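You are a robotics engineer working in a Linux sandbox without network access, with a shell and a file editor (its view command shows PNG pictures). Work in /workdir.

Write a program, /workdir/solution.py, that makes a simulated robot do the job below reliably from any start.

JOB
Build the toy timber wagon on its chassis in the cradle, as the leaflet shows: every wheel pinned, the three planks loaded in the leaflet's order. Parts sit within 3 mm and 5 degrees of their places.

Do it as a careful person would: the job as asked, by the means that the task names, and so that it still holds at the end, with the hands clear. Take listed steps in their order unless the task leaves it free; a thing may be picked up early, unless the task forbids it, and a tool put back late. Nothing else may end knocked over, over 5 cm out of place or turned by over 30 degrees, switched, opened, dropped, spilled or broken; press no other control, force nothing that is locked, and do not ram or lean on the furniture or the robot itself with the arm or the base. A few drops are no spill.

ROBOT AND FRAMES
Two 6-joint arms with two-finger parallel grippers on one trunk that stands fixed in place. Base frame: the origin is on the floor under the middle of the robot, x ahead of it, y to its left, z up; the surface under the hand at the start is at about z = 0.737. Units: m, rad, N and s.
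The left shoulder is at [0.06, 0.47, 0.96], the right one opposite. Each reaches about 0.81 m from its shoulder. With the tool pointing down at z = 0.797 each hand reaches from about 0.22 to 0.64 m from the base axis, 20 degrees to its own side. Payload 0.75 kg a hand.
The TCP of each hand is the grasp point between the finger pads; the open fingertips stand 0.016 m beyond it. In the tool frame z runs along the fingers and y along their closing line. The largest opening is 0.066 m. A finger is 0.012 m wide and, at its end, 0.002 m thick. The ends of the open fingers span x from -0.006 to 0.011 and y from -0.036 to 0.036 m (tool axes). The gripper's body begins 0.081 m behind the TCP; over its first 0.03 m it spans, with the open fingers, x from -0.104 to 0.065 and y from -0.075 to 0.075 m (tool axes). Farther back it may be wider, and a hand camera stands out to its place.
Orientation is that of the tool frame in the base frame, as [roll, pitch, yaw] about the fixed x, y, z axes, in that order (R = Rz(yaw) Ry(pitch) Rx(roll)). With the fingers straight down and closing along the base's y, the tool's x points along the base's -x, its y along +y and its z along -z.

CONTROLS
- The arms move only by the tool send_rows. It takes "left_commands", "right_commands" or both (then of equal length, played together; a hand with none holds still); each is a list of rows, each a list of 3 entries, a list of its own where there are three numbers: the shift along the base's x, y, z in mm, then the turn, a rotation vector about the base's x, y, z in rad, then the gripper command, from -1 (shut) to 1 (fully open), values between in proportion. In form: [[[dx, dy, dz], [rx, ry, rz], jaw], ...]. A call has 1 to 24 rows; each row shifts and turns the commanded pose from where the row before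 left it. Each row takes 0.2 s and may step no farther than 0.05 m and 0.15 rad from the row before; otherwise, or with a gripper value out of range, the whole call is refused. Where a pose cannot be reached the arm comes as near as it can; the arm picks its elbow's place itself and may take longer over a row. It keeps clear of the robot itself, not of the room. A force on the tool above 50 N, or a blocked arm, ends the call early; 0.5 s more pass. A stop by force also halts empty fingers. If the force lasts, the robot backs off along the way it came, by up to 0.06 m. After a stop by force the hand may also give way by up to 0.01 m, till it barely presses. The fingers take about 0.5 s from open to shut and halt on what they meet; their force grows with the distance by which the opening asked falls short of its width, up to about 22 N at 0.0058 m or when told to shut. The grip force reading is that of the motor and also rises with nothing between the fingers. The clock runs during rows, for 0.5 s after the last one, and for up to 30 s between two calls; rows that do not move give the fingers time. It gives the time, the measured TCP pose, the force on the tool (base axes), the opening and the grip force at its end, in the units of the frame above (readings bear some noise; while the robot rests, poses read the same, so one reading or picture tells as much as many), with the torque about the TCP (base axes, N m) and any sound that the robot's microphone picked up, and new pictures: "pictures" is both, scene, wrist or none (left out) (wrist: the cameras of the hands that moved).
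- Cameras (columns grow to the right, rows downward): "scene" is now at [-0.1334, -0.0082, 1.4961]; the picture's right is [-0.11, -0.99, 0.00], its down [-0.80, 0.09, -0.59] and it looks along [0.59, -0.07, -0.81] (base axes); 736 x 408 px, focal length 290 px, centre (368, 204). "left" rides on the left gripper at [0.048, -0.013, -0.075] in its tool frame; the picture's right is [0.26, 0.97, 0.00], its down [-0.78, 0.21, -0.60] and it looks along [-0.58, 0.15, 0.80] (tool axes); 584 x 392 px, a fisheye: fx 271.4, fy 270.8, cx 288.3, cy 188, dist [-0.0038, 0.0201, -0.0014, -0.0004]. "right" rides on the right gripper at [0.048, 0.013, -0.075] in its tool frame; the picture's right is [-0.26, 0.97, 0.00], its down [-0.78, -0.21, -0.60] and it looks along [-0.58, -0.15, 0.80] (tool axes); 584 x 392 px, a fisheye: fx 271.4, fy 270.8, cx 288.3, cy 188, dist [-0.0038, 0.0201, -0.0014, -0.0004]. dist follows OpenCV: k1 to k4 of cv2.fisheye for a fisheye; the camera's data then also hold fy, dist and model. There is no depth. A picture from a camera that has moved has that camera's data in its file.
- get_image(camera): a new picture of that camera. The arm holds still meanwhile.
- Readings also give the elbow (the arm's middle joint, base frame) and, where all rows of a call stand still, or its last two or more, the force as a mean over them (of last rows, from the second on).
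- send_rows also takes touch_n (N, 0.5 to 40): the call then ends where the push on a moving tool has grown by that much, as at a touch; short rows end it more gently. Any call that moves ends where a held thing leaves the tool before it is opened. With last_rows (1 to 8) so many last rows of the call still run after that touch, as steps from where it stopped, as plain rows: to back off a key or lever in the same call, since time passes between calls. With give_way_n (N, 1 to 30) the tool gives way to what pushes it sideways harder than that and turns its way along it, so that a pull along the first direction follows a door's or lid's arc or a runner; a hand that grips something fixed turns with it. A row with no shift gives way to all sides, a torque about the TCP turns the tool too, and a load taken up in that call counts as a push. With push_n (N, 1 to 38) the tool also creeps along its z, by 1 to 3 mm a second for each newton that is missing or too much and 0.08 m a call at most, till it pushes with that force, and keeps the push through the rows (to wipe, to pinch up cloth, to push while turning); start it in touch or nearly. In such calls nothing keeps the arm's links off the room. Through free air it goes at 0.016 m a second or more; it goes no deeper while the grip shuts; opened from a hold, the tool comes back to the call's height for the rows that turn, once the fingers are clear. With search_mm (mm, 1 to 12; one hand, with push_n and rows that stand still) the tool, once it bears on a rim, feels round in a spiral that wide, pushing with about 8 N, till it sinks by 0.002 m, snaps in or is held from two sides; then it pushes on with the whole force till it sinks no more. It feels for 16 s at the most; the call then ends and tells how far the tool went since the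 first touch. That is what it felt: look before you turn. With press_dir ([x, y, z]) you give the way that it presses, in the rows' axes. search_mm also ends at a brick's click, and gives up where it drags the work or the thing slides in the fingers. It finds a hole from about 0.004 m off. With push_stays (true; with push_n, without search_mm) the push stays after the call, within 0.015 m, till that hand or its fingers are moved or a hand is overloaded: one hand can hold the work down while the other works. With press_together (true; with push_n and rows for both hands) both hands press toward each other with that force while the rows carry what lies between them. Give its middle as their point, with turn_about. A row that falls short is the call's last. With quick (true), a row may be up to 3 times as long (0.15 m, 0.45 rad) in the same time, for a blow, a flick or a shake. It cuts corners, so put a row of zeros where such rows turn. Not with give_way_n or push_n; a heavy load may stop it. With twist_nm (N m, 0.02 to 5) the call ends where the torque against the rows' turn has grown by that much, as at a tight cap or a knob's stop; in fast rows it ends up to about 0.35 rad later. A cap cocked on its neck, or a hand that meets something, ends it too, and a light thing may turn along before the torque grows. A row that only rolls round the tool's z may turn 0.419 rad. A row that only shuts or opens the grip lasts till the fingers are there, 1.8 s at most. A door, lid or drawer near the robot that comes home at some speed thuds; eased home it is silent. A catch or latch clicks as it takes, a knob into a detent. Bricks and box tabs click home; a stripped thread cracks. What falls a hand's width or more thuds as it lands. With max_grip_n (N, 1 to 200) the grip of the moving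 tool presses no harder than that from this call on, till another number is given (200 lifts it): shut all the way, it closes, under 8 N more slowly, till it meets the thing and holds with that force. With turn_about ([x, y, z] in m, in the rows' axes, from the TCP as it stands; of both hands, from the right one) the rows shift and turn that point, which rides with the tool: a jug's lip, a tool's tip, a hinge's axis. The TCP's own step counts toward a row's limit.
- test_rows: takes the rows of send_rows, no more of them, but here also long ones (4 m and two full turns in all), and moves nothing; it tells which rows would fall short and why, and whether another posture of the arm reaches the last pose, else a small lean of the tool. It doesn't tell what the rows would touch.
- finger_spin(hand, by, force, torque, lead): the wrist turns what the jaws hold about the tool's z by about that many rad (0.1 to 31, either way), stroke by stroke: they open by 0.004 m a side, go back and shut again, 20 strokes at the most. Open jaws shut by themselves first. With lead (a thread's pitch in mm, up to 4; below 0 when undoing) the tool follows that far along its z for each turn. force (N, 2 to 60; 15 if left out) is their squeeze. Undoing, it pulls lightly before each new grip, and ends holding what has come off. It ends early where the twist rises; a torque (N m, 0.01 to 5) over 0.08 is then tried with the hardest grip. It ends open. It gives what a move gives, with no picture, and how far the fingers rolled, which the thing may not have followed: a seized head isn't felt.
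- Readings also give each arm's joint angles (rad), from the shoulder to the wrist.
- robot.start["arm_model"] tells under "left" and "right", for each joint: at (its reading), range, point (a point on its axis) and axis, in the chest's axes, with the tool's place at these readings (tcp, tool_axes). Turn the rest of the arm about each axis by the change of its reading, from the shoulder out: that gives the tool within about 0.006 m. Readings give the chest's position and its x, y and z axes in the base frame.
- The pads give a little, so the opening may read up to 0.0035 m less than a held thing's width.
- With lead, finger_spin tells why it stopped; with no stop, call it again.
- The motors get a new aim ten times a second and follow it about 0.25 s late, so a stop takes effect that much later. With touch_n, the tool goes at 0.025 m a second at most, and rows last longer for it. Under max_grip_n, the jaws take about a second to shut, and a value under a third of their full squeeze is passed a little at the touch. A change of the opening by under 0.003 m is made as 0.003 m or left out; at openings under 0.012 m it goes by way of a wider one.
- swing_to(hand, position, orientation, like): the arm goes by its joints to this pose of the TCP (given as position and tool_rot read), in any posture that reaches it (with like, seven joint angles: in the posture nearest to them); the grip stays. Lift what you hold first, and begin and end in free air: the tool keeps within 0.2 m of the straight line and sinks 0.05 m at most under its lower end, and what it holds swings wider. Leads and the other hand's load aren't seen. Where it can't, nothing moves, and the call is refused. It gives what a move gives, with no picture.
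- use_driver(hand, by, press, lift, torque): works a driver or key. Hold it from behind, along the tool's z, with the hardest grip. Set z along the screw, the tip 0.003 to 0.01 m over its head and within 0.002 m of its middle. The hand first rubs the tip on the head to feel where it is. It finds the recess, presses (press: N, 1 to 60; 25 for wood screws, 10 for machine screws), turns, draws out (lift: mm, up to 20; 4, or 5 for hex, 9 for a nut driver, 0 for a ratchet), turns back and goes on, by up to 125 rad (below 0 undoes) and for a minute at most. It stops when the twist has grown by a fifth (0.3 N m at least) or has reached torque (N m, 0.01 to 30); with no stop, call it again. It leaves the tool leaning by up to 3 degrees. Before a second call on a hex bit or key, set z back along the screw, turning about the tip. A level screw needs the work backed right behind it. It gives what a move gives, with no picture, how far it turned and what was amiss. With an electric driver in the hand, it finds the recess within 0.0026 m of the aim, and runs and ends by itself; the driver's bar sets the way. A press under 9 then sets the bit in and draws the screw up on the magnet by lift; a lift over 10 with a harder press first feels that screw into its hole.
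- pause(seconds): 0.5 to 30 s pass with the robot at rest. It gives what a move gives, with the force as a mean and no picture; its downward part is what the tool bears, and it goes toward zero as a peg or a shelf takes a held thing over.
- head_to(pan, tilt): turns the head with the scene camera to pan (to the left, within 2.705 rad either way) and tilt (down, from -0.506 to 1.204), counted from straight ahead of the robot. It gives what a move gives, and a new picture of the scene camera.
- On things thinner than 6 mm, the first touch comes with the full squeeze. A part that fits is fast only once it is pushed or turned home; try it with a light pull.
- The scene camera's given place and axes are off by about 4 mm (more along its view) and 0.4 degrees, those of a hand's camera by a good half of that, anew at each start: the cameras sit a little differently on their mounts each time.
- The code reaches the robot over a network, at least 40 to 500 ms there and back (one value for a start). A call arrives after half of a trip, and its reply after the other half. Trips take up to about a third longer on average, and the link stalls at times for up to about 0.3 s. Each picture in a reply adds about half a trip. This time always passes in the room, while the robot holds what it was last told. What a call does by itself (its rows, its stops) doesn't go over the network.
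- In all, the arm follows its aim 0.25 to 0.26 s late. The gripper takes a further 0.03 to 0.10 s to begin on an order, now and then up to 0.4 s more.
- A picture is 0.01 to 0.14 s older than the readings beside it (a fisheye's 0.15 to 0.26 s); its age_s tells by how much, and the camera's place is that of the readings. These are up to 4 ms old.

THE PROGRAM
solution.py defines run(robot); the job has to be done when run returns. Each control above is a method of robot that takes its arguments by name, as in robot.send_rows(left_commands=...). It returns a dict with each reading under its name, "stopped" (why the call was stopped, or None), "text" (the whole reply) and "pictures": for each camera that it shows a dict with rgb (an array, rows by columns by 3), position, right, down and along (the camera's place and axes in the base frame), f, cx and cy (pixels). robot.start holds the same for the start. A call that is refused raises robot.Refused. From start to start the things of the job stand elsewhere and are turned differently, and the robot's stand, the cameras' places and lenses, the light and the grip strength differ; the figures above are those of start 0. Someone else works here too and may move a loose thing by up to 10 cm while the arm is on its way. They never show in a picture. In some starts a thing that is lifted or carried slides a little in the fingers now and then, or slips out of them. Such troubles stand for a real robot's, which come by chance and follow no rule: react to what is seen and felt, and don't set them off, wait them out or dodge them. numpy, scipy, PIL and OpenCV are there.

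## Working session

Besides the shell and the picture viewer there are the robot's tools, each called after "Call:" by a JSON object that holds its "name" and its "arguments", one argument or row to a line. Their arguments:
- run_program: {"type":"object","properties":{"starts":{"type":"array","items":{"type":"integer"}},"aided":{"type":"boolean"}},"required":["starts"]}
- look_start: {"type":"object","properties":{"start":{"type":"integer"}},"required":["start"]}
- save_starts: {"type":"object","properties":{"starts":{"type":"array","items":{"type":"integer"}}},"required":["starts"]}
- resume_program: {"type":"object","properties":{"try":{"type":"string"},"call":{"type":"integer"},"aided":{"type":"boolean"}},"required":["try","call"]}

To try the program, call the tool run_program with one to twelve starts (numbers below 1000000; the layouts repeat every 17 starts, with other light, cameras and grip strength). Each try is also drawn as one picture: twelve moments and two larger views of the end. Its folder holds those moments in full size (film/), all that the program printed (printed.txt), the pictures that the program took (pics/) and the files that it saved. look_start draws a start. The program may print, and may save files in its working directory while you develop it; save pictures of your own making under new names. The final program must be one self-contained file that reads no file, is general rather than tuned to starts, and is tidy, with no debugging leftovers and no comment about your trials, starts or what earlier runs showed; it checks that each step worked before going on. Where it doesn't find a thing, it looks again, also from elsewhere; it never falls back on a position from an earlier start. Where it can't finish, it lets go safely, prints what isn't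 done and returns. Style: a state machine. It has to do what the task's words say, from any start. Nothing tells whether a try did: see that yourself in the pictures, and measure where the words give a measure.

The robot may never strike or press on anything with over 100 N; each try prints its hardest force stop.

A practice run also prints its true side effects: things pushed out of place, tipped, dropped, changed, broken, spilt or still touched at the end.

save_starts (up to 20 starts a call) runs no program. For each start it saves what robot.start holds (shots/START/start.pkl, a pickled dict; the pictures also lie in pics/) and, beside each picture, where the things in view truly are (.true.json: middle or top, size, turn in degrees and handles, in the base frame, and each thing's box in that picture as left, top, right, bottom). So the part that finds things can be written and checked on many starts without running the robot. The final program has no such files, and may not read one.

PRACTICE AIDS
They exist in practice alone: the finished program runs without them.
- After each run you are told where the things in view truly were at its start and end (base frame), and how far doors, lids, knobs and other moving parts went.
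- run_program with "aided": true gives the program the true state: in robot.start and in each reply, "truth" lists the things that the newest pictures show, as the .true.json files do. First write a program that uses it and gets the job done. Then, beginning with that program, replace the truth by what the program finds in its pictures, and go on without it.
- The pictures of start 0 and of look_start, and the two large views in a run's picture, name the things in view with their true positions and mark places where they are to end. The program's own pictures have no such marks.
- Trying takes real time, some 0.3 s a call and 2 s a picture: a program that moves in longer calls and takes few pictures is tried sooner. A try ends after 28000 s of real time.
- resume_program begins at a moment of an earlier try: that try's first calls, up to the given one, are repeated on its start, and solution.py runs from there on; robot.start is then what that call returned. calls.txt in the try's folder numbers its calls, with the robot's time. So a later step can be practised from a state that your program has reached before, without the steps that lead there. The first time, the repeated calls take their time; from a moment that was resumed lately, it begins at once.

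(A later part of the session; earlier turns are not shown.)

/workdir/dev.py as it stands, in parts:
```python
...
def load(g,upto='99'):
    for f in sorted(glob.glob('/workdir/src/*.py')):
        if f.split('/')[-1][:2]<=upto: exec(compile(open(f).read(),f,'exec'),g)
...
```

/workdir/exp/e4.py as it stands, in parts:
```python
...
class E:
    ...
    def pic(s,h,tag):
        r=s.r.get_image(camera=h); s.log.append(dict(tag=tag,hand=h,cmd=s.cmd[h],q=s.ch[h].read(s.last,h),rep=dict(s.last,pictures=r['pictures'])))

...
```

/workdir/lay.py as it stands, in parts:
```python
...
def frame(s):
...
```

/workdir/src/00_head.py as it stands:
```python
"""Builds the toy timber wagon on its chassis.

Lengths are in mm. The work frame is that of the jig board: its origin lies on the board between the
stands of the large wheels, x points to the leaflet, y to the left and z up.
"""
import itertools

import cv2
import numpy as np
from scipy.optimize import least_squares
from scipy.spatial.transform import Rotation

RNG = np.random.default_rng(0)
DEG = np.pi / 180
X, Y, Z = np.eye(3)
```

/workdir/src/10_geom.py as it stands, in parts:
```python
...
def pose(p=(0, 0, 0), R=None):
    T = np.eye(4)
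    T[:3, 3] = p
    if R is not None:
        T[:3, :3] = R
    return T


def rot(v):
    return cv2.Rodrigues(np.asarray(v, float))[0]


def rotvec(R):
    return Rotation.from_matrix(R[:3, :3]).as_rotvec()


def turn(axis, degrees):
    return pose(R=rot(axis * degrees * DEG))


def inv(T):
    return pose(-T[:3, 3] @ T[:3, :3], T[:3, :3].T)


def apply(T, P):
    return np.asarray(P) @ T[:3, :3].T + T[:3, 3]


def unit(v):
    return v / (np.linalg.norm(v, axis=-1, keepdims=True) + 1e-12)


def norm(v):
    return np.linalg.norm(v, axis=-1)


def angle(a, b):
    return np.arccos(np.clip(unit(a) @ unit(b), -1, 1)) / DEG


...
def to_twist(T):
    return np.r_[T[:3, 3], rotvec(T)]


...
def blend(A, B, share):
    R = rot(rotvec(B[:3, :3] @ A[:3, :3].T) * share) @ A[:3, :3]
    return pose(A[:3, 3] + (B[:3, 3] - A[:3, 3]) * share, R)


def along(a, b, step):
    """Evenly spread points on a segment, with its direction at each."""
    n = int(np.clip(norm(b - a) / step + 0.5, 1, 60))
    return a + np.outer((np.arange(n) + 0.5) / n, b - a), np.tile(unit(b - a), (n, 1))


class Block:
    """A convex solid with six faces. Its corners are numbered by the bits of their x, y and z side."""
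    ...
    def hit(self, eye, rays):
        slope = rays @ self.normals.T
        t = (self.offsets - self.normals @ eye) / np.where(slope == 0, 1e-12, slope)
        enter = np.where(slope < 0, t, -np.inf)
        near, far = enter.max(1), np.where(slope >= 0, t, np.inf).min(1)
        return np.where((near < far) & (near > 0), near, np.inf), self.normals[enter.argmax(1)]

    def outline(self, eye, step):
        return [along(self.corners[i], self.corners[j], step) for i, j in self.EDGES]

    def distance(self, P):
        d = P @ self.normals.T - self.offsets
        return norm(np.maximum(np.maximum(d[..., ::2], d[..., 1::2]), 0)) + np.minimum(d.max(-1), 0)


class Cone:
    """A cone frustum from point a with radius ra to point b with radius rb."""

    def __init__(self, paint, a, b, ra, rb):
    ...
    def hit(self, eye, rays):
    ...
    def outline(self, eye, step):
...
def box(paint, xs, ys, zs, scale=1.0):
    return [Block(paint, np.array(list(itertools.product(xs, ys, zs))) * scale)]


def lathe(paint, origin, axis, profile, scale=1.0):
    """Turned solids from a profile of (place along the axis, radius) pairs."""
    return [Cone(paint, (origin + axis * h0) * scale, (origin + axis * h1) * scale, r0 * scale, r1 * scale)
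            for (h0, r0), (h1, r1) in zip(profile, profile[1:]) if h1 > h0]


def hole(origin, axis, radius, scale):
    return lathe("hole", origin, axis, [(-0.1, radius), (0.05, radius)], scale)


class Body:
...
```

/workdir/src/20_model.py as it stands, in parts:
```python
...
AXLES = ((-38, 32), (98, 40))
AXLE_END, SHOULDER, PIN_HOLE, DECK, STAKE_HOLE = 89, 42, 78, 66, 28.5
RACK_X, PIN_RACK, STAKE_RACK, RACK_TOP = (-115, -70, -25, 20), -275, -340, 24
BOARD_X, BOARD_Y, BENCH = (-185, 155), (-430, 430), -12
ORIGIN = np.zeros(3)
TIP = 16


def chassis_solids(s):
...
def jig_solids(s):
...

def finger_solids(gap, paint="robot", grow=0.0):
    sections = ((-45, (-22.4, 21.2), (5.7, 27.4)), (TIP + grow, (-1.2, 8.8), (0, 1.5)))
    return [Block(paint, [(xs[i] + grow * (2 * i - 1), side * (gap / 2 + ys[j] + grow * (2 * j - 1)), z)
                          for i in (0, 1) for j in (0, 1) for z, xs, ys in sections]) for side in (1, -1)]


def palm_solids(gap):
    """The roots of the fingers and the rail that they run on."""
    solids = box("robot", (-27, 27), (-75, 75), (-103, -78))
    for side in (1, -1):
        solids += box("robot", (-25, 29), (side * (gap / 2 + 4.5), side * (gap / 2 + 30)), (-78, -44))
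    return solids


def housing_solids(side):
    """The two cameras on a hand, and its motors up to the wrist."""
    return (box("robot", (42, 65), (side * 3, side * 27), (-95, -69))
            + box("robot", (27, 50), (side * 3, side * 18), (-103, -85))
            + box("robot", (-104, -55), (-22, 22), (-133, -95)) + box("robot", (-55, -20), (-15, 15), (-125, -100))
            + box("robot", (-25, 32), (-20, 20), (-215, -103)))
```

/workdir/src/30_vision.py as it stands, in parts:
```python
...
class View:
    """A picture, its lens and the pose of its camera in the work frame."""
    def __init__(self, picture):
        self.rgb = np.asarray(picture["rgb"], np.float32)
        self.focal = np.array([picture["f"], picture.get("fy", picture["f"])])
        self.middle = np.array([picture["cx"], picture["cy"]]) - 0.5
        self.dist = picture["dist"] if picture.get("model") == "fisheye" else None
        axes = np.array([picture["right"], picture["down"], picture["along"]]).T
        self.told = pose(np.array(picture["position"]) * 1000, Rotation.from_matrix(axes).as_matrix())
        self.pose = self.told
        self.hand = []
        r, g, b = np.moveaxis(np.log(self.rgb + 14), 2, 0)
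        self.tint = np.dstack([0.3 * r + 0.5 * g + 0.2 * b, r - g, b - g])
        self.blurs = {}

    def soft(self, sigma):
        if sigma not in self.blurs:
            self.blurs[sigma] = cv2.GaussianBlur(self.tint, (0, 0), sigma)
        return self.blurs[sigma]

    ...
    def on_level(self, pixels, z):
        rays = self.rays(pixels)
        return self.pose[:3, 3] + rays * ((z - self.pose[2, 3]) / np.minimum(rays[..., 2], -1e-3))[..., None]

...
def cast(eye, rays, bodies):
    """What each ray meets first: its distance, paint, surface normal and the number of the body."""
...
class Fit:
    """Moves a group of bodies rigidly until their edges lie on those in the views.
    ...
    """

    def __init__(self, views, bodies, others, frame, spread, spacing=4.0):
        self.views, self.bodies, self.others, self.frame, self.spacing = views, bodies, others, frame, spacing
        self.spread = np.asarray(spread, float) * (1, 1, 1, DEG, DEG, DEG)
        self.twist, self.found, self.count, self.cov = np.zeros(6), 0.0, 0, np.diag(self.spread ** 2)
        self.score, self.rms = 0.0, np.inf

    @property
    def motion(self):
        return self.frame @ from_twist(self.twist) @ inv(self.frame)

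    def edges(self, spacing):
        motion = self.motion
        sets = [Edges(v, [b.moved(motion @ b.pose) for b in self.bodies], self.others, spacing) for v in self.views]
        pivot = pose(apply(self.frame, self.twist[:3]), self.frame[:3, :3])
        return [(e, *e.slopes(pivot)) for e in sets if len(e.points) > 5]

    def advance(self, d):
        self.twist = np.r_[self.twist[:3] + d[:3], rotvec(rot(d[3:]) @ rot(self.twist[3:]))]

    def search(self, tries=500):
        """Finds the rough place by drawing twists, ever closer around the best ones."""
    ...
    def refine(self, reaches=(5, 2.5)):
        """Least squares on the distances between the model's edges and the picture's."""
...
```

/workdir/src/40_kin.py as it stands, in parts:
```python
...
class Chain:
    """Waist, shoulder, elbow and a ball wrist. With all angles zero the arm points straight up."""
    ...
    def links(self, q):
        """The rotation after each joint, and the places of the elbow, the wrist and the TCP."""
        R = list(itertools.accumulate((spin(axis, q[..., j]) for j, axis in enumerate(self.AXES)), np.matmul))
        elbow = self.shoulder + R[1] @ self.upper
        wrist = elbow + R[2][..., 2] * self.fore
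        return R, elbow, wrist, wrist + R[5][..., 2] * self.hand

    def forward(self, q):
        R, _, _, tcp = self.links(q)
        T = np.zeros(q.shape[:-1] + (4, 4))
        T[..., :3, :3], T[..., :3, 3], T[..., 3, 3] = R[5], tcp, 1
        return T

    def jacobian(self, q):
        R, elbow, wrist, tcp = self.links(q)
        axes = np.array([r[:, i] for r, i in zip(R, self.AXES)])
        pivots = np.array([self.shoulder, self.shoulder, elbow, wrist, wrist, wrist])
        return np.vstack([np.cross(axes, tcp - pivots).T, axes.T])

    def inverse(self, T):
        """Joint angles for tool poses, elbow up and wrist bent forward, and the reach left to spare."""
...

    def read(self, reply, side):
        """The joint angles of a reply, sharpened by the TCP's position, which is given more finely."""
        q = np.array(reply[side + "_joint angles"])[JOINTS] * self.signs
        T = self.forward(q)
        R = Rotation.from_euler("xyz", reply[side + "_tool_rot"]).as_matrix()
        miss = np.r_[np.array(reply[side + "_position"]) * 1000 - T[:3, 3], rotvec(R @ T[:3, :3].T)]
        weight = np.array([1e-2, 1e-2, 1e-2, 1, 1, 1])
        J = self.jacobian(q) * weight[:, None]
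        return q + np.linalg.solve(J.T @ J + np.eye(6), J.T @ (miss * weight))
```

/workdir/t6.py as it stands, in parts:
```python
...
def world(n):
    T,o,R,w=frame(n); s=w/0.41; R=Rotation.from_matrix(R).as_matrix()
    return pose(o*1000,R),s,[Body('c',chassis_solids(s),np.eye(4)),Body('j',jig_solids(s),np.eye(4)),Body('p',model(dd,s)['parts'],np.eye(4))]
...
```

```bash
cd /workdir
python3 - <<'E'
import re
s=open('src/10_geom.py').read()
s=re.sub(r'\n    def distance\(self, P\):\n(        .*\n)+','',s)
s=s.replace('''    def outline(self, eye, step):
        return [along(self.corners[i], self.corners[j], step) for i, j in self.EDGES]
''','''    def outline(self, eye, step):
        return [along(self.corners[i], self.corners[j], step) for i, j in self.EDGES]

    def skin(self, steps):
        """Points all over the faces."""
        sides = [norm(self.corners[bit] - self.corners[0]) for bit in (4, 2, 1)]
        u = np.array(list(itertools.product(*[np.linspace(0, 1, int(a / b) + 2) for a, b in zip(sides, steps)])))
        u = u[((u == 0) | (u == 1)).any(1)]
        bits = np.array(list(itertools.product((0, 1), repeat=3)))
        return np.where(bits, u[:, None], 1 - u[:, None]).prod(-1) @ self.corners
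''')
s=s.replace('''def apply(T, P):
    return np.asarray(P) @ T[:3, :3].T + T[:3, 3]
''','''def apply(T, P):
    if T.ndim > 2:
        return P @ np.swapaxes(T[:, :3, :3], 1, 2) + T[:, None, :3, 3]
    return np.asarray(P) @ T[:3, :3].T + T[:3, 3]
''')
s=s.replace('''def along(a, b, step):''','''def ramp(x, easy, hard):
    """A cost that is 0 on the easy side of one value, grows to 1 at the hard one and is endless beyond."""
    share = np.maximum((x - easy) / (hard - easy), 0)
    return np.where(share > 1, np.inf, share ** 2)


def along(a, b, step):''')
open('src/10_geom.py','w').write(s)

s=open('src/30_vision.py').read()
s=s.replace("        self.hand = []\n","        self.riders = []\n")
s=s.replace('''    def soft(self, sigma):''','''    @property
    def hand(self):
        """The bodies that ride with the camera, in the work frame."""
        return [body.moved(self.pose @ body.pose) for body in self.riders]

    def soft(self, sigma):''')
open('src/30_vision.py','w').write(s)

s=open('src/20_model.py').read()
s=s.replace("TIP = 16\n","FINGERTIP = np.array([3.8, 0, 16])\nWIDEST = 66\n").replace("(TIP + grow,","(FINGERTIP[2] + grow,")
s=s.replace('''def finger_solids(''','''def room_solids():
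    """The bench and the slope on which the leaflet stands, around the board's first place."""
    slope = [(x + 0.55 * (z - BENCH), y, z) for x in (195, 260) for y in (-300, 300) for z in (BENCH, 270)]
    return box("bench", (-208, 550), (-590, 590), (-60, BENCH)) + [Block("paper", slope)]


def stand_solids():
    """The robot's own plate and the feet of its arms, in the base frame."""
    solids = box("robot", (-300, 170), (-620, 620), (780, 833))
    return solids + sum((lathe("robot", (60, side * 470, 833), Z, [(0, 85), (160, 70)]) for side in (1, -1)), [])


def finger_solids(''')
open('src/20_model.py','w').write(s)
E
cat > src/25_kit.py <<'E'


# ---------------------------------------------------------------- the parts and their seats
# A part's origin is the middle of its thickest piece, and it goes into its seat along its own -z.

class Grip:
    """A way to hold a part. The cost says how ill it suits fitting the part; an endless one is for carrying."""

    def __init__(self, tip, approach, closing, width, cost):
        R = np.array([np.cross(closing, approach), closing, approach]).T
        self.pose, self.width, self.cost = pose(np.array(tip, float) - R @ FINGERTIP, R), width, cost


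def slanted(degrees):
    return np.array([np.sin(degrees * DEG), 0, -np.cos(degrees * DEG)])


def rod_grip(height, radius, degrees, way, cost):
    """Fingers across a rod at an angle to it, their far corner level with its far side."""
    c = np.cos(degrees * DEG)
    tip = (max(radius - 0.3 - 5 * abs(c), 0), 0, height - 6 * c)
    return Grip(tip, slanted(degrees), way * Y, 2 * radius, cost)


def all_round(step):
    return [turn(Z, a) for a in range(0, 360, step)]


def either_end(turns):
    return turns + [turn(X, 180) @ T for T in turns]


def resting(height, axis=X, degrees=0):
    return pose((0, 0, height)) @ turn(axis, degrees)


class Kind:
    """A sort of part: its shape, the turns that leave it the same, its grips and the ways it can lie."""

    def __init__(self, name, solids, half, turns, grips, rests):
        self.name, self.solids, self.half, self.grips, self.rests = name, solids, np.array(half), grips, rests
        self.turns, self.paint, self.round = np.array(turns), solids[0].paint, len(turns) > 4


def wheel_kind(name, paint, r, s):
    profile = [(-14, 12), (-7, 12), (-7, r - 1.5), (-5.5, r), (5.5, r), (7, r - 1.5), (7, 12), (14, 12)]
    grips = [Grip(((r - 14) * s, 0, 0), -X, Z, 14 * s, 0)]
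    grips += [Grip((0, 0, 8 * s + 5 * np.sin(a * DEG)), slanted(a), way * Y, 24 * s, 2.5)
              for a in (20, 40, 55) for way in (1, -1)]
    return Kind(name, lathe(paint, ORIGIN, Z, profile, s), np.array([r, r, 14]) * s, either_end(all_round(8)),
                grips, [resting(r * s, X, 90), resting(14 * s), resting(17 * s, X, 19)])


def pin_kind(s):
    profile = [(-28.2, 1.1), (-25.5, 2.45), (-8.3, 2.45), (-8.3, 5.45), (7.3, 5.45), (8.3, 4.45)]
    grips = [rod_grip(1.5, 5.45 * s, a, -1, ((a - 55) / 25) ** 2) for a in (15, 30, 45, 50, 55, 60)]
    grips += [rod_grip(1.5, 5.45 * s, a, 1, 0.3 + (a / 60) ** 2) for a in (0, 15, 30, 45, 55, 62, 70)]
    grips += [rod_grip(0, 5.45 * s, a, way, np.inf) for a in (75, 90, 105, 120, 135, 150, 180) for way in (1, -1)]
    grips += [Grip((4.5 * s, 0, -10 * s), X, way * Z, 36.5 * s, np.inf) for way in (1, -1)]
    return Kind("linchpin", lathe("pin", ORIGIN, Z, profile, s), np.array([5.45, 5.45, 28.2]) * s, all_round(10),
                grips, [resting(5.45 * s, Y, 90), resting(8.3 * s, Y, 180)])


def stake_kind(s):
    profile = [(-32, 3.5), (-30.5, 5), (30.5, 5), (32, 3.5)]
    grips = [rod_grip((20 - a / 5) * s, 5 * s, a, 1, ((a - 20) / 60) ** 2) for a in (0, 15, 30, 45, 55, 65, 75)]
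    grips += [rod_grip(8 * s, 5 * s, a, -1, 0.2) for a in (45, 55, 65, 75)]
    grips += [rod_grip(0, 5 * s, 90, 1, np.inf)]
    return Kind("stake", lathe("stake", ORIGIN, Z, profile, s), np.array([5, 5, 32]) * s,
                either_end(all_round(12)), grips, [resting(5 * s, Y, 90), resting(32 * s)])


def bolster_kind(s):
    solids = box("wood", (-40, 40), (-11, 11), (-10, 10), s)
    for side in (1, -1):
        solids += hole((side * STAKE_HOLE, 0, 10), Z, 5.1, s) + hole((side * 12, 0, -10), -Z, 4.2, s)
    grips = [Grip((x + a / 10, 0, a / 20 - 5), slanted(a), way * Y, 22 * s, (a / 80) ** 2 + (x / 40) ** 2)
             for a in (0, 15, 30, 40, 50, 60, 68) for x in (0, -12, -24) for way in (1, -1)]
    for roll, width in ((0, 22), (90, 20), (180, 22), (270, 20)):
        R = turn(X, roll)[:3, :3]
        grips += [Grip(R @ (-16, 0, -3), R @ slanted(a), R @ Y * way, width * s, np.inf)
                  for a in (15, 30, 45, 60) for way in (1, -1)]
    rests = [resting(10 * s), resting(40 * s, Y, 90), resting(11 * s, X, 90), resting(10 * s, X, 180)]
    return Kind("bolster", solids, np.array([40, 11, 10]) * s, all_round(180), grips, rests)


def plank_kind(paint, s):
    grips = [Grip((x + a / 10, 0, a / 14 - 4.5), slanted(a), way * Y, 44 * s, (a / 70) ** 2 + (x / 40) ** 2)
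             for a in (0, 15, 30, 40, 50, 60) for x in (0, -15, -30) for way in (1, -1)]
    return Kind(paint + " plank", box(paint, (-95, 95), (-22, 22), (-6, 6), s), np.array([95, 22, 6]) * s,
                either_end(all_round(180)), grips, [resting(6 * s)])


class Part(Body):
    """One part of the kit. Its pose is None while it is lost or in a hand."""

    def __init__(self, kind, place=None):
        super().__init__(kind.name, kind.solids, place)
        self.kind, self.seat = kind, None


class Seat:
    """Where a part belongs on the chassis, and how far it slides from the first touch to there."""

    def __init__(self, name, kind, place, depth):
        self.name, self.kind, self.place, self.depth, self.part = name, kind, place, depth, None


def kit(s):
    """The seats in the leaflet's order, and the parts, with their places in the jig where they have one."""
    def at(x, y, z, axis=X, degrees=0):
        return pose(np.array([x, y, z]) * s) @ turn(axis, degrees)

    pin, bolster, stake = pin_kind(s), bolster_kind(s), stake_kind(s)
    wheels = wheel_kind("small wheel", "yellow", 30, s), wheel_kind("large wheel", "red", 37.8, s)
    planks = [plank_kind(paint, s) for paint in ("dark", "pale", "reddish")]
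    ends, sides = list(zip(("front", "rear"), AXLES)), (("right", -1), ("left", 1))
    seats = [Seat(f"{end} {side} wheel", kind, at(x, k * (SHOULDER + 14.5), z, X, -90 * k), 46.5 * s)
             for (end, (x, z)), kind in zip(ends, wheels) for side, k in sides]
    seats += [Seat(f"{end} {side} linchpin", pin, at(x, k * PIN_HOLE, z + 15.3), 20 * s)
              for side, k in sides for end, (x, z) in ends[::-1]]
    seats += [Seat(f"{end} bolster", bolster, at(x, 0, DECK + 10, Z, 90), 12 * s) for end, (x, _) in ends[::-1]]
    seats += [Seat(f"{end} {side} stake", stake, at(x, k * STAKE_HOLE, DECK + 37), 15 * s)
              for end, (x, _) in ends[::-1] for side, k in sides[::-1]]
    seats += [Seat(kind.name, kind, at(30, 0, DECK + 26 + 12 * i), (49 - 12 * i) * s) for i, kind in enumerate(planks)]
    parts = [Part(kind, at(x, k * 205, kind.half[0] / s, X, 90)) for kind, x in zip(wheels, (-100, 0)) for k in (1, -1)]
    parts += [Part(stake, at(x, STAKE_RACK, 41)) for x in RACK_X]
    parts += map(Part, planks, (at(-50, 290, 14), at(-50, 368.5, 14), at(107, 270, 14, Z, 90)))
    return seats, parts + [Part(pin) for _ in range(4)] + [Part(bolster) for _ in range(2)]
E
cat > src/45_site.py <<'E'


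# ---------------------------------------------------------------- what is known of the workplace

class Setback(Exception):
    """A step did not work out."""


class Site:
    """The jig's place in the base frame, and everything on and around it in the work frame."""

    def __init__(self, frame, scale):
        self.frame = self.first_frame = frame
        self.resize(scale)

    def resize(self, scale):
        self.scale = scale
        self.jig, self.chassis = Body("jig", jig_solids(scale), pose()), Body("chassis", chassis_solids(scale), pose())
        self.seats, self.parts = kit(scale)

    def room(self):
        base = inv(self.frame)
        return [Body("room", room_solids(), base @ self.first_frame), Body("stand", stand_solids(), base)]

    def known(self, *but):
        return [b for b in [self.jig, self.chassis] + self.parts if b.pose is not None and b not in but]

    def scene(self, *but):
        return self.known(*but) + self.room()

    def home(self, seat):
        return self.chassis.pose @ seat.place

    def floor(self, point, *but):
        """The height of whatever lies under a point."""
        return 200 - min(cast(np.r_[point[:2], 200], -Z[None], self.scene(*but))[0][0], 200 - BENCH)


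class Relief:
    """A height map around a point, which tells how near other points come to the bodies in it."""

    def __init__(self, bodies, middle, half, cell, radii=(0, 2, 4, 7, 11, 17)):
        self.corner, self.cell, self.size = np.asarray(middle)[:2] - half, cell, int(2 * half / cell)
        self.radii, height = radii, np.full((self.size, self.size), -100, np.float32)
        for body in bodies:
            back = inv(body.pose)
            for solid in body.solids:
                centre = apply(body.pose, solid.centre)
                (i0, j0), (i1, j1) = self.cells(centre - solid.radius), self.cells(centre + solid.radius) + 1
                grid = np.moveaxis(np.mgrid[i0:i1, j0:j1, 0:1], 0, -1).reshape(-1, 3) * cell + (*self.corner, 0)
                eye = centre + 1e5 * Z
                rays = unit(grid - eye)
                top = eye[2] + rays[:, 2] * solid.hit(apply(back, eye), rays @ body.pose[:3, :3])[0]
                height[i0:i1, j0:j1] = np.maximum(height[i0:i1, j0:j1], top.reshape(i1 - i0, -1))
        discs = [cv2.getStructuringElement(cv2.MORPH_ELLIPSE, (2 * round(r / cell) + 1,) * 2) for r in radii]
        self.layers = np.dstack([cv2.dilate(height, disc) for disc in discs])

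    def cells(self, points):
        return np.clip(np.rint((points[..., :2] - self.corner) / self.cell).astype(int), 0, self.size - 1)

    def above(self, points):
        """How high the points lie over everything within each of the radii."""
        cells = self.cells(points)
        return points[..., 2:].astype(np.float32) - self.layers[cells[..., 0], cells[..., 1]]

    def clearance(self, points):
        inner = np.float32([0] + [(a + b) / 2 for a, b in zip(self.radii, self.radii[1:])])
        return np.hypot(np.maximum(self.above(points), 0), inner).min(-1)
E
cat > src/50_arm.py <<'E'


# ---------------------------------------------------------------- moving an arm

class Arm:
    """One arm: where its hand is in the work frame, what it holds, and how it is moved.

    The joints are soft. To move, each has to be led by its sag and by its friction; both are learnt on the way.
    """
    GIVE = 1e-3 / np.array([55, 240, 220, 50, 90, 25])

    def __init__(self, robot, side, site):
        self.robot, self.side, self.site, self.sign = robot, side, site, 1 if side == "left" else -1
        self.chain = Chain(robot.start["arm_model"][side], robot.start["chest position"])
        self.offsets, self.fix = np.zeros(6), np.zeros(6)
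        self.sag, self.friction = np.array([0, -20, -9, 0, 0, 0]) * 1e-3, np.array([4, 12, 4, 2, 3, 3]) * 1e-3
        self.jaw, self.held, self.in_hand = WIDEST, None, None
        self.note(robot.start)
        self.command = self.q
        self.mount = inv(self.chain.forward(self.q)) @ View(robot.start["pictures"][side]).told

    def note(self, reply):
        self.reply, self.q = reply, self.chain.read(reply, self.side)
        self.gap = reply[self.side + "_finger_gap"] * 1000
        force = reply.get(self.side + "_mean force") or reply[self.side + "_ft_force"]
        self.force = np.array(force) @ self.site.frame[:3, :3]

    @property
    def tool(self):
        return self.tool_at(self.q)

    def tool_at(self, q):
        T = inv(self.site.frame) @ self.chain.forward(q + self.offsets)
        T[..., :3, 3], T[..., :3, :3] = T[..., :3, 3] + self.fix[:3], rot(self.fix[3:]) @ T[..., :3, :3]
        return T

    def seen_at(self, tool):
        """Takes note of where the tool was seen to be."""
        self.fix = np.zeros(6)
        told = self.tool
        self.fix = np.r_[tool[:3, 3] - told[:3, 3], rotvec(tool[:3, :3] @ told[:3, :3].T)]

    def joints_for(self, tool):
        """The joint readings at which the tool has these poses, and the reach left to spare."""
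        T = tool.copy()
        T[..., :3, 3], T[..., :3, :3] = T[..., :3, 3] - self.fix[:3], rot(-self.fix[3:]) @ T[..., :3, :3]
        q, spare = self.chain.inverse(self.site.frame @ T)
        q = q - self.offsets
        return q, np.minimum(spare, self.chain.spare(q))

    def strain(self, tool):
        """How awkward these tool poses are for the arm; endless where it cannot work in them."""
        q, spare = self.joints_for(tool)
        wrist = self.chain.links(q)[2] - self.chain.shoulder
        room = np.minimum(q - self.chain.low, self.chain.high - q)
        return (ramp(spare, 40, 5) + ramp(q[..., 4], 0.65, 0.28) + ramp(q[..., 4], 1.5, 1.95)
                + ramp(room[..., [3, 5]].min(-1), 0.7, 0.25) + ramp(room[..., 1], 0.15, 0.03)
                + ramp(norm(wrist[..., :2]), 230, 150) + 0.02 * (q[..., 3] ** 2 + q[..., 5] ** 2))

    def skin(self, gap):
        """Points all over the hand, in the tool frame."""
        return np.vstack([solid.skin((15, 25, 4)) for solid in finger_solids(gap)]
                         + [solid.skin((15, 15, 15)) for solid in palm_solids(gap) + housing_solids(-self.sign)])

    def rows(self, path, push=ORIGIN):
        """Rows that lead the joints along a path, in the end pressing with a force (N, in the work frame)."""
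        lead, last, commands = self.command - self.q, self.q, [self.command]
        for q in path:
            lead = np.clip(lead + (q - last) * self.friction / 0.0015, self.sag - self.friction, self.sag + self.friction)
            commands.append(q + lead)
            last = q
        strain = self.GIVE * (self.chain.jacobian(last)[:3].T @ self.site.frame[:3, :3] @ push)
        commands += [commands[-1] + strain * share for share in np.linspace(0, 1, int(norm(push) / 3 + 1.9))[1:]]
        self.way = np.sign(last - self.q) * (abs(lead - self.sag) > 0.9 * self.friction) * (lead > self.sag)
        self.way = np.where(abs(lead - self.sag) > 0.9 * self.friction, np.sign(lead - self.sag), 0)
        self.command, poses = commands[-1], self.chain.forward(np.array(commands))
        rows = []
        for a, b in zip(poses, poses[1:]):
            shift, twist = b[:3, 3] - a[:3, 3], rotvec(b[:3, :3] @ a[:3, :3].T)
            n = int(max(norm(shift) / 49, norm(twist) / 0.147)) + 1
            rows += [[(shift / n).tolist(), (twist / n).tolist(), self.jaw / WIDEST * 2 - 1]] * n
        return rows

    def still(self, count):
        return [[[0, 0, 0], [0, 0, 0], self.jaw / WIDEST * 2 - 1]] * count

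    def learn(self, before):
        """Updates the sag and the friction from how far the joints trail after a free move."""
        moved = (abs(self.q - before) > 0.012) * abs(self.way)
        miss = (self.command - self.q - self.sag - self.way * self.friction) * moved
        self.sag = self.sag + 0.5 * np.clip(miss, -0.012, 0.012)
        self.friction = np.clip(self.friction + 0.15 * miss * self.way, 0.002, 0.025)

    def follow(self, path, free=True, push=ORIGIN):
        before = self.q
        play({self: self.rows(path, push) + self.still(2)})
        if free:
            self.learn(before)

    def straight(self, goals, pace):
        """A joint path that takes the tool straight from goal to goal, by some mm a row."""
        poses, here = [], self.tool
        for goal in goals:
            n = int(max(norm(goal[:3, 3] - here[:3, 3]), 150 * norm(rotvec(inv(here) @ goal))) / pace) + 1
            poses += [blend(here, goal, (i + 1) / n) for i in range(n)]
            here = goal
        path, spare = self.joints_for(np.array(poses))
        if spare.min() < 1 or abs(np.diff(np.vstack([self.q, path]), axis=0)).max() > 0.6:
            raise Setback(f"the {self.side} arm cannot go straight there")
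        return path

    def move(self, *goals, pace=8, free=True, push=ORIGIN):
        self.follow(self.straight(goals, pace), free, push)

    def raised(self, q, lift):
        """Joints that put the TCP higher by the arm alone, so that it never runs out of reach."""
        for _ in range(int(lift / 10) + 1):
            J = self.chain.jacobian(q)[:3, :3]
            q = q + np.r_[np.linalg.solve(J.T @ J + 100 * np.eye(3), J[2] * lift / (int(lift / 10) + 1)), ORIGIN]
        return q

    def travel(self, goal):
        """Goes to a tool pose by the joints, over everything that is in the way."""
        self.fix = np.zeros(6)
        target, points = self.joints_for(goal)[0], self.skin(max(self.gap, self.jaw))
        if self.held:
            hull = box("robot", *np.outer(self.held.kind.half, (-1, 1)))[0].skin((15, 15, 15))
            points = np.vstack([points, apply(self.in_hand, hull)])
        relief = Relief(self.site.scene(), ORIGIN, 800, 4, (16,))
        steps = abs(target - self.q) @ (14, 14, 10, 5, 7, 5) * (1.4 if self.held else 1)
        way = self.q + np.outer(ease(int(steps) + 3), target - self.q)
        for lift in range(0, 240, 15):
            path = np.array([self.raised(q, lift) for q in way])
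            if relief.above(apply(self.tool_at(path), points)).min() > 10:
                break
        heights = np.linspace(0, lift, lift // 25 + 2)[:-1] if lift else []
        self.follow([self.raised(self.q, h) for h in heights[1:]] + list(path)
                    + [self.raised(target, h) for h in heights[::-1]])

    def grip(self, opening):
        self.jaw = float(np.clip(opening, 0, WIDEST))
        play({self: self.still(4)})

    def rest_pose(self):
        return inv(self.site.frame) @ self.chain.forward(np.array([0.15 * self.sign, -0.25, 1.85, 0, 1.45, 0]))

    def rest(self):
        """Takes the arm out of the way."""
        if norm(self.tool[:3, 3] - self.rest_pose()[:3, 3]) > 40:
            self.travel(self.rest_pose())

    def swing_aside(self):
        """The first move, which also makes the commanded pose known."""
        goal = self.site.frame @ self.rest_pose()
        q = self.chain.inverse(goal)[0]
        try:
            self.note(self.robot.swing_to(hand=self.side, position=(goal[:3, 3] / 1000).tolist(),
                                          orientation=Rotation.from_matrix(goal[:3, :3]).as_euler("xyz").tolist(),
                                          like=np.insert(q * self.chain.signs, 2, 0).tolist()))
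            self.command = q
        except self.robot.Refused:
            self.rest()

    def picture(self):
        view = View(self.robot.get_image(camera=self.side)["pictures"][self.side])
        view.pose = self.tool @ self.mount
        view.riders = [Body("hand", finger_solids(self.gap, grow=0.3) + palm_solids(self.gap), inv(self.mount))]
        return view


def ease(count):
    return (1 - np.cos(np.linspace(0, np.pi, count))) / 2


def play(rows, **options):
    """Sends rows to one arm or to both."""
    count = max(map(len, rows.values()))
    rows = {arm: own + arm.still(count - len(own)) for arm, own in rows.items()}
    for part in np.array_split(np.arange(count), -(-count // 24)):
        commands = {arm.side + "_commands": [own[i] for i in part] for arm, own in rows.items()}
        reply = next(iter(rows)).robot.send_rows(**commands, **options)
        for arm in rows:
            arm.note(reply)
            if reply["stopped"]:
                arm.command = arm.q
        if reply["stopped"]:
            raise Setback(reply["stopped"])
E
python3 - <<'E'
s=open('/workdir/src/50_arm.py').read()
s=s.replace("        self.way = np.sign(last - self.q) * (abs(lead - self.sag) > 0.9 * self.friction) * (lead > self.sag)\n","")
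s=s.replace("self.offsets, self.fix = np.zeros(6), np.zeros(6)","self.offsets, self.fix, self.way = np.zeros((3, 6))")
open('/workdir/src/50_arm.py','w').write(s)
s=open('/workdir/src/40_kin.py').read()
s=s.replace('''    def read(self, reply, side):''','''    def spare(self, q):
        bend = np.maximum(q[..., 2] - np.arctan2(self.upper[0], self.upper[2]), 0)
        return (norm(self.upper) + self.fore) * (1 - np.cos(bend / 2))

    def read(self, reply, side):''')
open('/workdir/src/40_kin.py','w').write(s)
E
```

```text
(no output)
```

```bash
cd /workdir && cat > src/60_survey.py <<'E'


# ---------------------------------------------------------------- finding the jig and calibrating the arms

BOARD_LEVEL, USUAL_SCALE = 749, 0.965


def rough_site(view):
    """The jig as the scene camera shows it, or None. The blue chassis gives the first guess."""
    base_pose, tint = view.told, view.soft(1.5)
    view.pose = base_pose
    ground = view.on_level(np.moveaxis(np.indices(tint.shape[:2])[::-1], 0, -1), BOARD_LEVEL + 55)
    near = (abs(ground[..., 0] - 520) < 330) & (abs(ground[..., 1]) < 450)
    blue = tint[..., 2] - tint[..., 1]
    count, _, stats, centres = cv2.connectedComponentsWithStats(np.uint8(near & (blue > 0.5 * (blue * near).max())))
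    best = None
    for blob in 1 + np.argsort(-stats[1:, cv2.CC_STAT_AREA])[:2]:
        view.pose = base_pose
        middle = view.on_level(centres[blob], BOARD_LEVEL + 55)
        for yaw in range(-24, 25, 8):
            site = Site(pose(middle) @ turn(Z, yaw) @ pose((-18, 0, -55)), USUAL_SCALE)
            view.pose = inv(site.frame) @ base_pose
            for spread in ((12, 8, 15, 0.2, 0.2, 5), (6, 3, 10, 0.2, 0.2, 1)):
                fit = Fit([view], site.known(), site.room(), pose(), spread, 3).search().refine((3, 2))
                view.pose = inv(fit.motion) @ view.pose
            if fit.found > 0.45 and (best is None or fit.score > best[0]):
                best = fit.score, base_pose @ inv(view.pose)
        if best:
            eye, frame = base_pose[:3, 3], best[1]
            stretch = (BOARD_LEVEL - eye[2]) / (frame[2, 3] - eye[2])
            return Site(level(eye + (frame[:3, 3] - eye) * stretch, heading(frame)), USUAL_SCALE * stretch)
    return None


def heading(T):
    return np.arctan2(T[1, 0], T[0, 0])


def level(point, yaw):
    return pose(point, rot(yaw * Z))


def locate(site, view, pivot, spreads, *but):
    """Corrects the pose of a view by the known things in it."""
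    for shift, tilt in spreads:
        fit = Fit([view], site.known(*but), site.room() + [b for b in but if b.pose is not None], pivot,
                  [shift] * 3 + [tilt] * 3).search().refine()
        view.pose = inv(fit.motion) @ view.pose
    return fit


def viewpoint(arm, target, distance, tilt=0, lean=0, roll=0):
    """A pose in reach from which the hand camera has the target between the open fingertips, or None."""
    way = target - apply(inv(arm.site.frame), arm.chain.shoulder)
    sight = arm.mount[:3, 3] + unit(FINGERTIP - arm.mount[:3, 3]) * distance
    changes = np.array(list(itertools.product(range(-40, 80, 4), (1, 0.5, 0))))
    poses = np.array([level(target, np.arctan2(way[1], way[0])) @ turn(Y, 180 - tilt - more) @ turn(X, lean * share)
                      @ turn(Z, roll * share) @ pose(-sight) for more, share in changes])
    cost = arm.strain(poses) + (changes[:, 0] / 40) ** 2 + 1 - changes[:, 1] + ramp(poses[:, 2, 3], 110, 40)
    return poses[cost.argmin()] if cost.min() < np.inf else None


def measure_mount(arm, views):
    """Where the camera sits on the hand, from the outline of the fingers."""
    backdrop = box("board", (-3000, 3000), (-3000, 3000), (200, 210)) + box("board", (-300, -290), (-3000, 3000), (-2000, 210))
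    fingers, others = Body("fingers", finger_solids(arm.gap, "finger"), pose()), Body("rest", palm_solids(arm.gap) + backdrop, pose())
    copies = [copy.copy(view) for view in views]
    for view in copies:
        view.pose, view.riders = arm.mount, []
    fit = Fit(copies, [fingers], [others], arm.mount, (2, 2, 2, 0.25, 0.25, 0.25), 2).search().refine((4, 2, 2))
    return inv(fit.motion) @ arm.mount if fit.found > 0.3 else arm.mount


def calibrate(site, arms, sightings):
    """The jig's pose and scale and the joints' offsets that best explain where the hand cameras were seen."""
    def misses(x):
        out = [(x - guess) / spread]
        for arm, q, camera, weight in sightings:
            seen = level(x[:3], x[3]) @ pose(camera[:3, 3] * x[4], camera[:3, :3]) @ inv(arm.mount)
            told = arm.chain.forward(q + x[5:].reshape(2, 6)[arms.index(arm)])
            out.append(to_twist(inv(told) @ seen) * weight / np.repeat([1.3, 0.3 * DEG], 3))
        return np.concatenate(out)

    guess = np.r_[site.first_frame[:3, 3], heading(site.first_frame), USUAL_SCALE, np.zeros(12)]
    spread = np.r_[20, 20, 20, 2 * DEG, 0.04, np.tile((0.7, 1, 1.5, 2.5, 2.5, 2.5), 2) * DEG]
    result = least_squares(misses, guess, x_scale=spread, loss="soft_l1", f_scale=2)
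    site.frame = level(result.x[:3], result.x[3])
    site.resize(result.x[4])
    for arm, offsets in zip(arms, result.x[5:].reshape(2, 6)):
        arm.offsets = offsets
    return result


def survey(site, arms):
    """Tours the jig with both hand cameras, calibrates on the way, and gives the views."""
    stops = (((-20, 130), 380, -10, 0, 0), ((-120, 50), 290, 5, 20, 30), ((70, 170), 290, 0, -20, -35),
             ((50, 360), 300, -20, 10, 20), ((-110, 330), 300, -25, -15, -25), ((-60, 220), 240, 15, 25, -10))
    sightings, views = [], []
    for arm in arms:
        for number, ((x, y), distance, tilt, lean, roll) in enumerate(stops):
            goal = viewpoint(arm, np.array([x, y * arm.sign, 0]), distance, tilt, lean * arm.sign, roll * arm.sign)
            if goal is None:
                continue
            arm.travel(goal)
            view = arm.picture()
            guess = view.pose
            for first in ((7, 3), (12, 5), (20, 7)):
                view.pose = guess
                fit = locate(site, view, arm.tool, (first, (4, 1.5)))
                if fit.found > 0.5 and fit.count > 60:
                    sightings.append((arm, arm.q, pose(view.pose[:3, 3] / site.scale, view.pose[:3, :3]), 1))
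                    views.append(view)
                    calibrate(site, arms, sightings)
                    break
        own = [view for view, sighting in zip(views, sightings) if sighting[0] is arm]
        if len(own) < 3:
            raise Setback(f"the {arm.side} hand's camera did not find the jig")
        arm.mount = measure_mount(arm, own)
        arm.rest()
    calibrate(site, arms, sightings)
    site.first_frame = site.frame
    for view, (_, _, camera, _) in zip(views, sightings):
        view.pose = pose(camera[:3, 3] * site.scale, camera[:3, :3])
    return views
E
sed -i 's/^import itertools/import copy\nimport itertools/' src/00_head.py
cat > exp/hooks.py <<'E'


# ======== dev hooks
import pickle, os, time, traceback
np.set_printoptions(precision=1,suppress=True,linewidth=200)
LOG=[]
class Rec:
    def __init__(s,r): s.r=r; s.start=r.start; s.Refused=r.Refused; s.n=0; s.clock=0; s.truth=r.start.get('truth'); LOG.append(('start',{},{k:v for k,v in r.start.items() if k!='pictures'}))
    def __getattr__(s,name):
        def f(**kw):
            rep=getattr(s.r,name)(**kw); s.n+=1; s.clock=rep.get('clock',s.clock)
            if rep.get('pictures'): s.truth=rep.get('truth')
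            extra=[l for l in rep.get('text','').split('\n') if not l.startswith(('left','right','chest','head','clock','stops so far')) and l.strip()]
            if extra and name!='get_image': print('   !!',s.n,extra)
            LOG.append((name,kw,{k:v for k,v in rep.items() if k not in('pictures','text')})); return rep
        return f
E
cat > exp/e5.py <<'E'
def run(robot):
    robot=Rec(robot); site=Site(pose((500,0,BOARD_LEVEL)),USUAL_SCALE); arms=[Arm(robot,h,site) for h in ('right','left')]
    for a in arms: a.swing_aside()
    site=rough_site(View(robot.get_image(camera='scene')['pictures']['scene']))
    for a in arms: a.site=site
    S=[]; pic=Arm.picture
    def picture(a):
        v=pic(a); S.append(dict(side=a.side,q=a.q,gap=a.gap,n=robot.n,view=v,truth=robot.truth)); return v
    Arm.picture=picture
    f0=site.frame; s0=site.scale
    try:
        views=survey(site,arms)
        print('rough',(f0-site.frame)[:3,3],round(s0-site.scale,3),'views',len(views),'cpu',round(time.process_time()))
    finally:
        for s in S: v=s.pop('view'); s['pose']=v.pose
        pickle.dump(dict(S=S,LOG=LOG,frame=site.frame,scale=site.scale,arms={a.side:dict(offsets=a.offsets,mount=a.mount,sag=a.sag,friction=a.friction) for a in arms}),open('log.pkl','wb'))
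E
cat > t10.py <<'E'
from t6 import *
for n in list(range(20))+[34,35]:
    B,s,_=world(n); rep=pickle.load(open(f'shots/{n}/start.pkl','rb')); t=time.time()
    site=rough_site(View(rep['pictures']['scene']))
    if site is None: print(n,None); continue
    class R: start=rep
    out=[]
    for h in ('right','left'):
        a=Arm(R,h,site)
        for (x, y), distance, tilt, lean, roll in (((-20, 130), 380, -10, 0, 0), ((-120, 50), 290, 5, 20, 30), ((70, 170), 290, 0, -20, -35),((50, 360), 300, -20, 10, 20), ((-110, 330), 300, -25, -15, -25), ((-60, 220), 240, 15, 25, -10)):
            T=viewpoint(a, np.array([x, y * a.sign, 0]), distance, tilt, lean * a.sign, roll * a.sign); out.append('%d/%d'%(angle(T[:3,2],-Z),T[2,3]))
    print(n,(site.frame-B)[:3,3],'%.1f %.3f'%((heading(site.frame)-heading(B))/DEG,site.scale-s),'%.1fs'%(time.time()-t),*out)
E
python3 t10.py
```

```text
0 [ -9.796 -10.285   1.   ] -0.5 -0.011 1.8s 2/267 20/158 20/145 12/199 22/181 28/119 6/252 20/159 30/119 10/189 17/180 28/119
1 [  8.967   4.11  -12.   ] 0.4 0.015 1.8s 2/259 20/158 21/141 12/199 22/181 28/119 2/261 20/160 25/133 10/189 17/180 28/119
2 [-6.722 -1.963  2.   ] -0.0 -0.008 3.5s 2/259 20/159 27/124 10/194 17/178 28/119 6/275 20/160 20/152 18/205 28/182 25/130
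3 [ 1.414  4.218 -9.   ] 0.2 0.011 1.8s 2/259 20/159 23/136 10/194 19/181 28/119 2/261 20/160 23/139 10/195 19/182 28/119
4 [-7.614  9.635  6.   ] 0.1 -0.011 1.6s 6/274 20/158 20/150 18/205 25/182 28/119 2/261 20/160 23/139 10/195 19/182 28/119
5 [ 6.618 -2.57  -9.   ] 0.2 0.012 1.7s 2/259 20/159 25/130 10/194 19/181 28/119 2/269 20/159 20/148 12/199 22/183 28/119
6 [ 3.066 -1.463 -4.   ] -0.1 0.008 1.7s 2/259 20/158 23/136 12/199 19/180 28/119 2/269 20/159 20/152 15/202 22/183 28/119
7 [ 11.834  -2.373 -10.   ] -0.2 0.013 1.7s 6/250 20/158 27/124 10/189 17/179 28/119 2/269 20/160 20/148 12/199 22/183 28/119
8 [ 4.989 -0.834 -4.   ] -0.2 0.006 1.7s 2/267 20/159 20/146 12/199 22/182 28/119 6/252 20/160 30/119 10/183 17/180 28/119
9 [-4.306 -1.229 -1.   ] -0.0 -0.008 1.7s 2/259 20/158 27/123 10/188 17/178 28/119 2/269 20/159 20/152 15/202 25/183 28/119
10 [9.401 2.108 5.   ] 0.2 -0.002 1.8s 2/267 20/158 21/141 10/194 19/180 28/119 2/261 20/159 25/133 10/194 19/182 28/119
11 [ 1.797 -2.079 -3.   ] -0.3 -0.002 1.7s 2/267 20/158 21/141 10/194 19/180 28/119 2/261 20/159 21/144 12/199 22/183 28/119
12 [-12.938  -2.515  -1.   ] -0.0 -0.007 1.8s 2/267 20/158 21/141 12/199 22/182 28/119 2/269 20/159 20/148 12/199 22/183 28/119
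13 [ 8.481  4.316 -9.   ] 0.2 0.012 1.8s 2/259 20/158 27/123 10/194 17/178 28/119 2/269 20/159 20/152 12/199 22/183 28/119
14 [-0.105 -3.787  4.   ] -0.1 0.004 1.7s 2/268 20/159 20/150 15/203 22/182 28/119 2/261 20/159 21/144 12/199 22/183 28/119
15 [-9.573  2.337 -4.   ] 0.2 -0.005 1.7s 2/259 20/158 25/130 10/194 19/180 28/119 6/252 20/160 30/119 10/189 17/180 28/119
16 [ 2.977 -8.012  2.   ] -0.3 -0.002 1.8s 2/259 20/158 23/136 10/194 19/181 28/119 6/275 20/159 20/152 18/205 25/183 27/125
17 [3.089 6.581 1.   ] 0.5 0.000 1.7s 2/267 20/158 20/146 12/199 22/181 28/119 6/252 20/159 30/119 10/189 17/180 28/119
18 [ -2.958  -5.075 -12.   ] -0.2 0.010 1.6s 2/267 20/158 20/146 15/202 22/181 28/119 2/261 20/160 25/133 10/189 17/180 28/119
19 [2.421 0.202 2.   ] -0.1 0.002 1.6s 2/259 20/158 27/124 10/189 17/178 28/119 6/275 20/159 20/152 18/205 28/182 25/130
34 [-0.361 -8.164  1.   ] -0.3 -0.001 1.6s 2/267 20/158 20/146 12/199 22/181 28/119 6/252 20/160 30/119 10/183 17/180 28/119
35 [ -0.574   1.823 -12.   ] 0.4 0.002 1.8s 2/267 20/159 20/146 12/199 22/182 28/119 2/261 20/159 25/132 10/189 17/180 28/119
```

```bash
cd /workdir && cat src/*.py exp/hooks.py exp/e5.py > solution.py
```

```text
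(no output)
```

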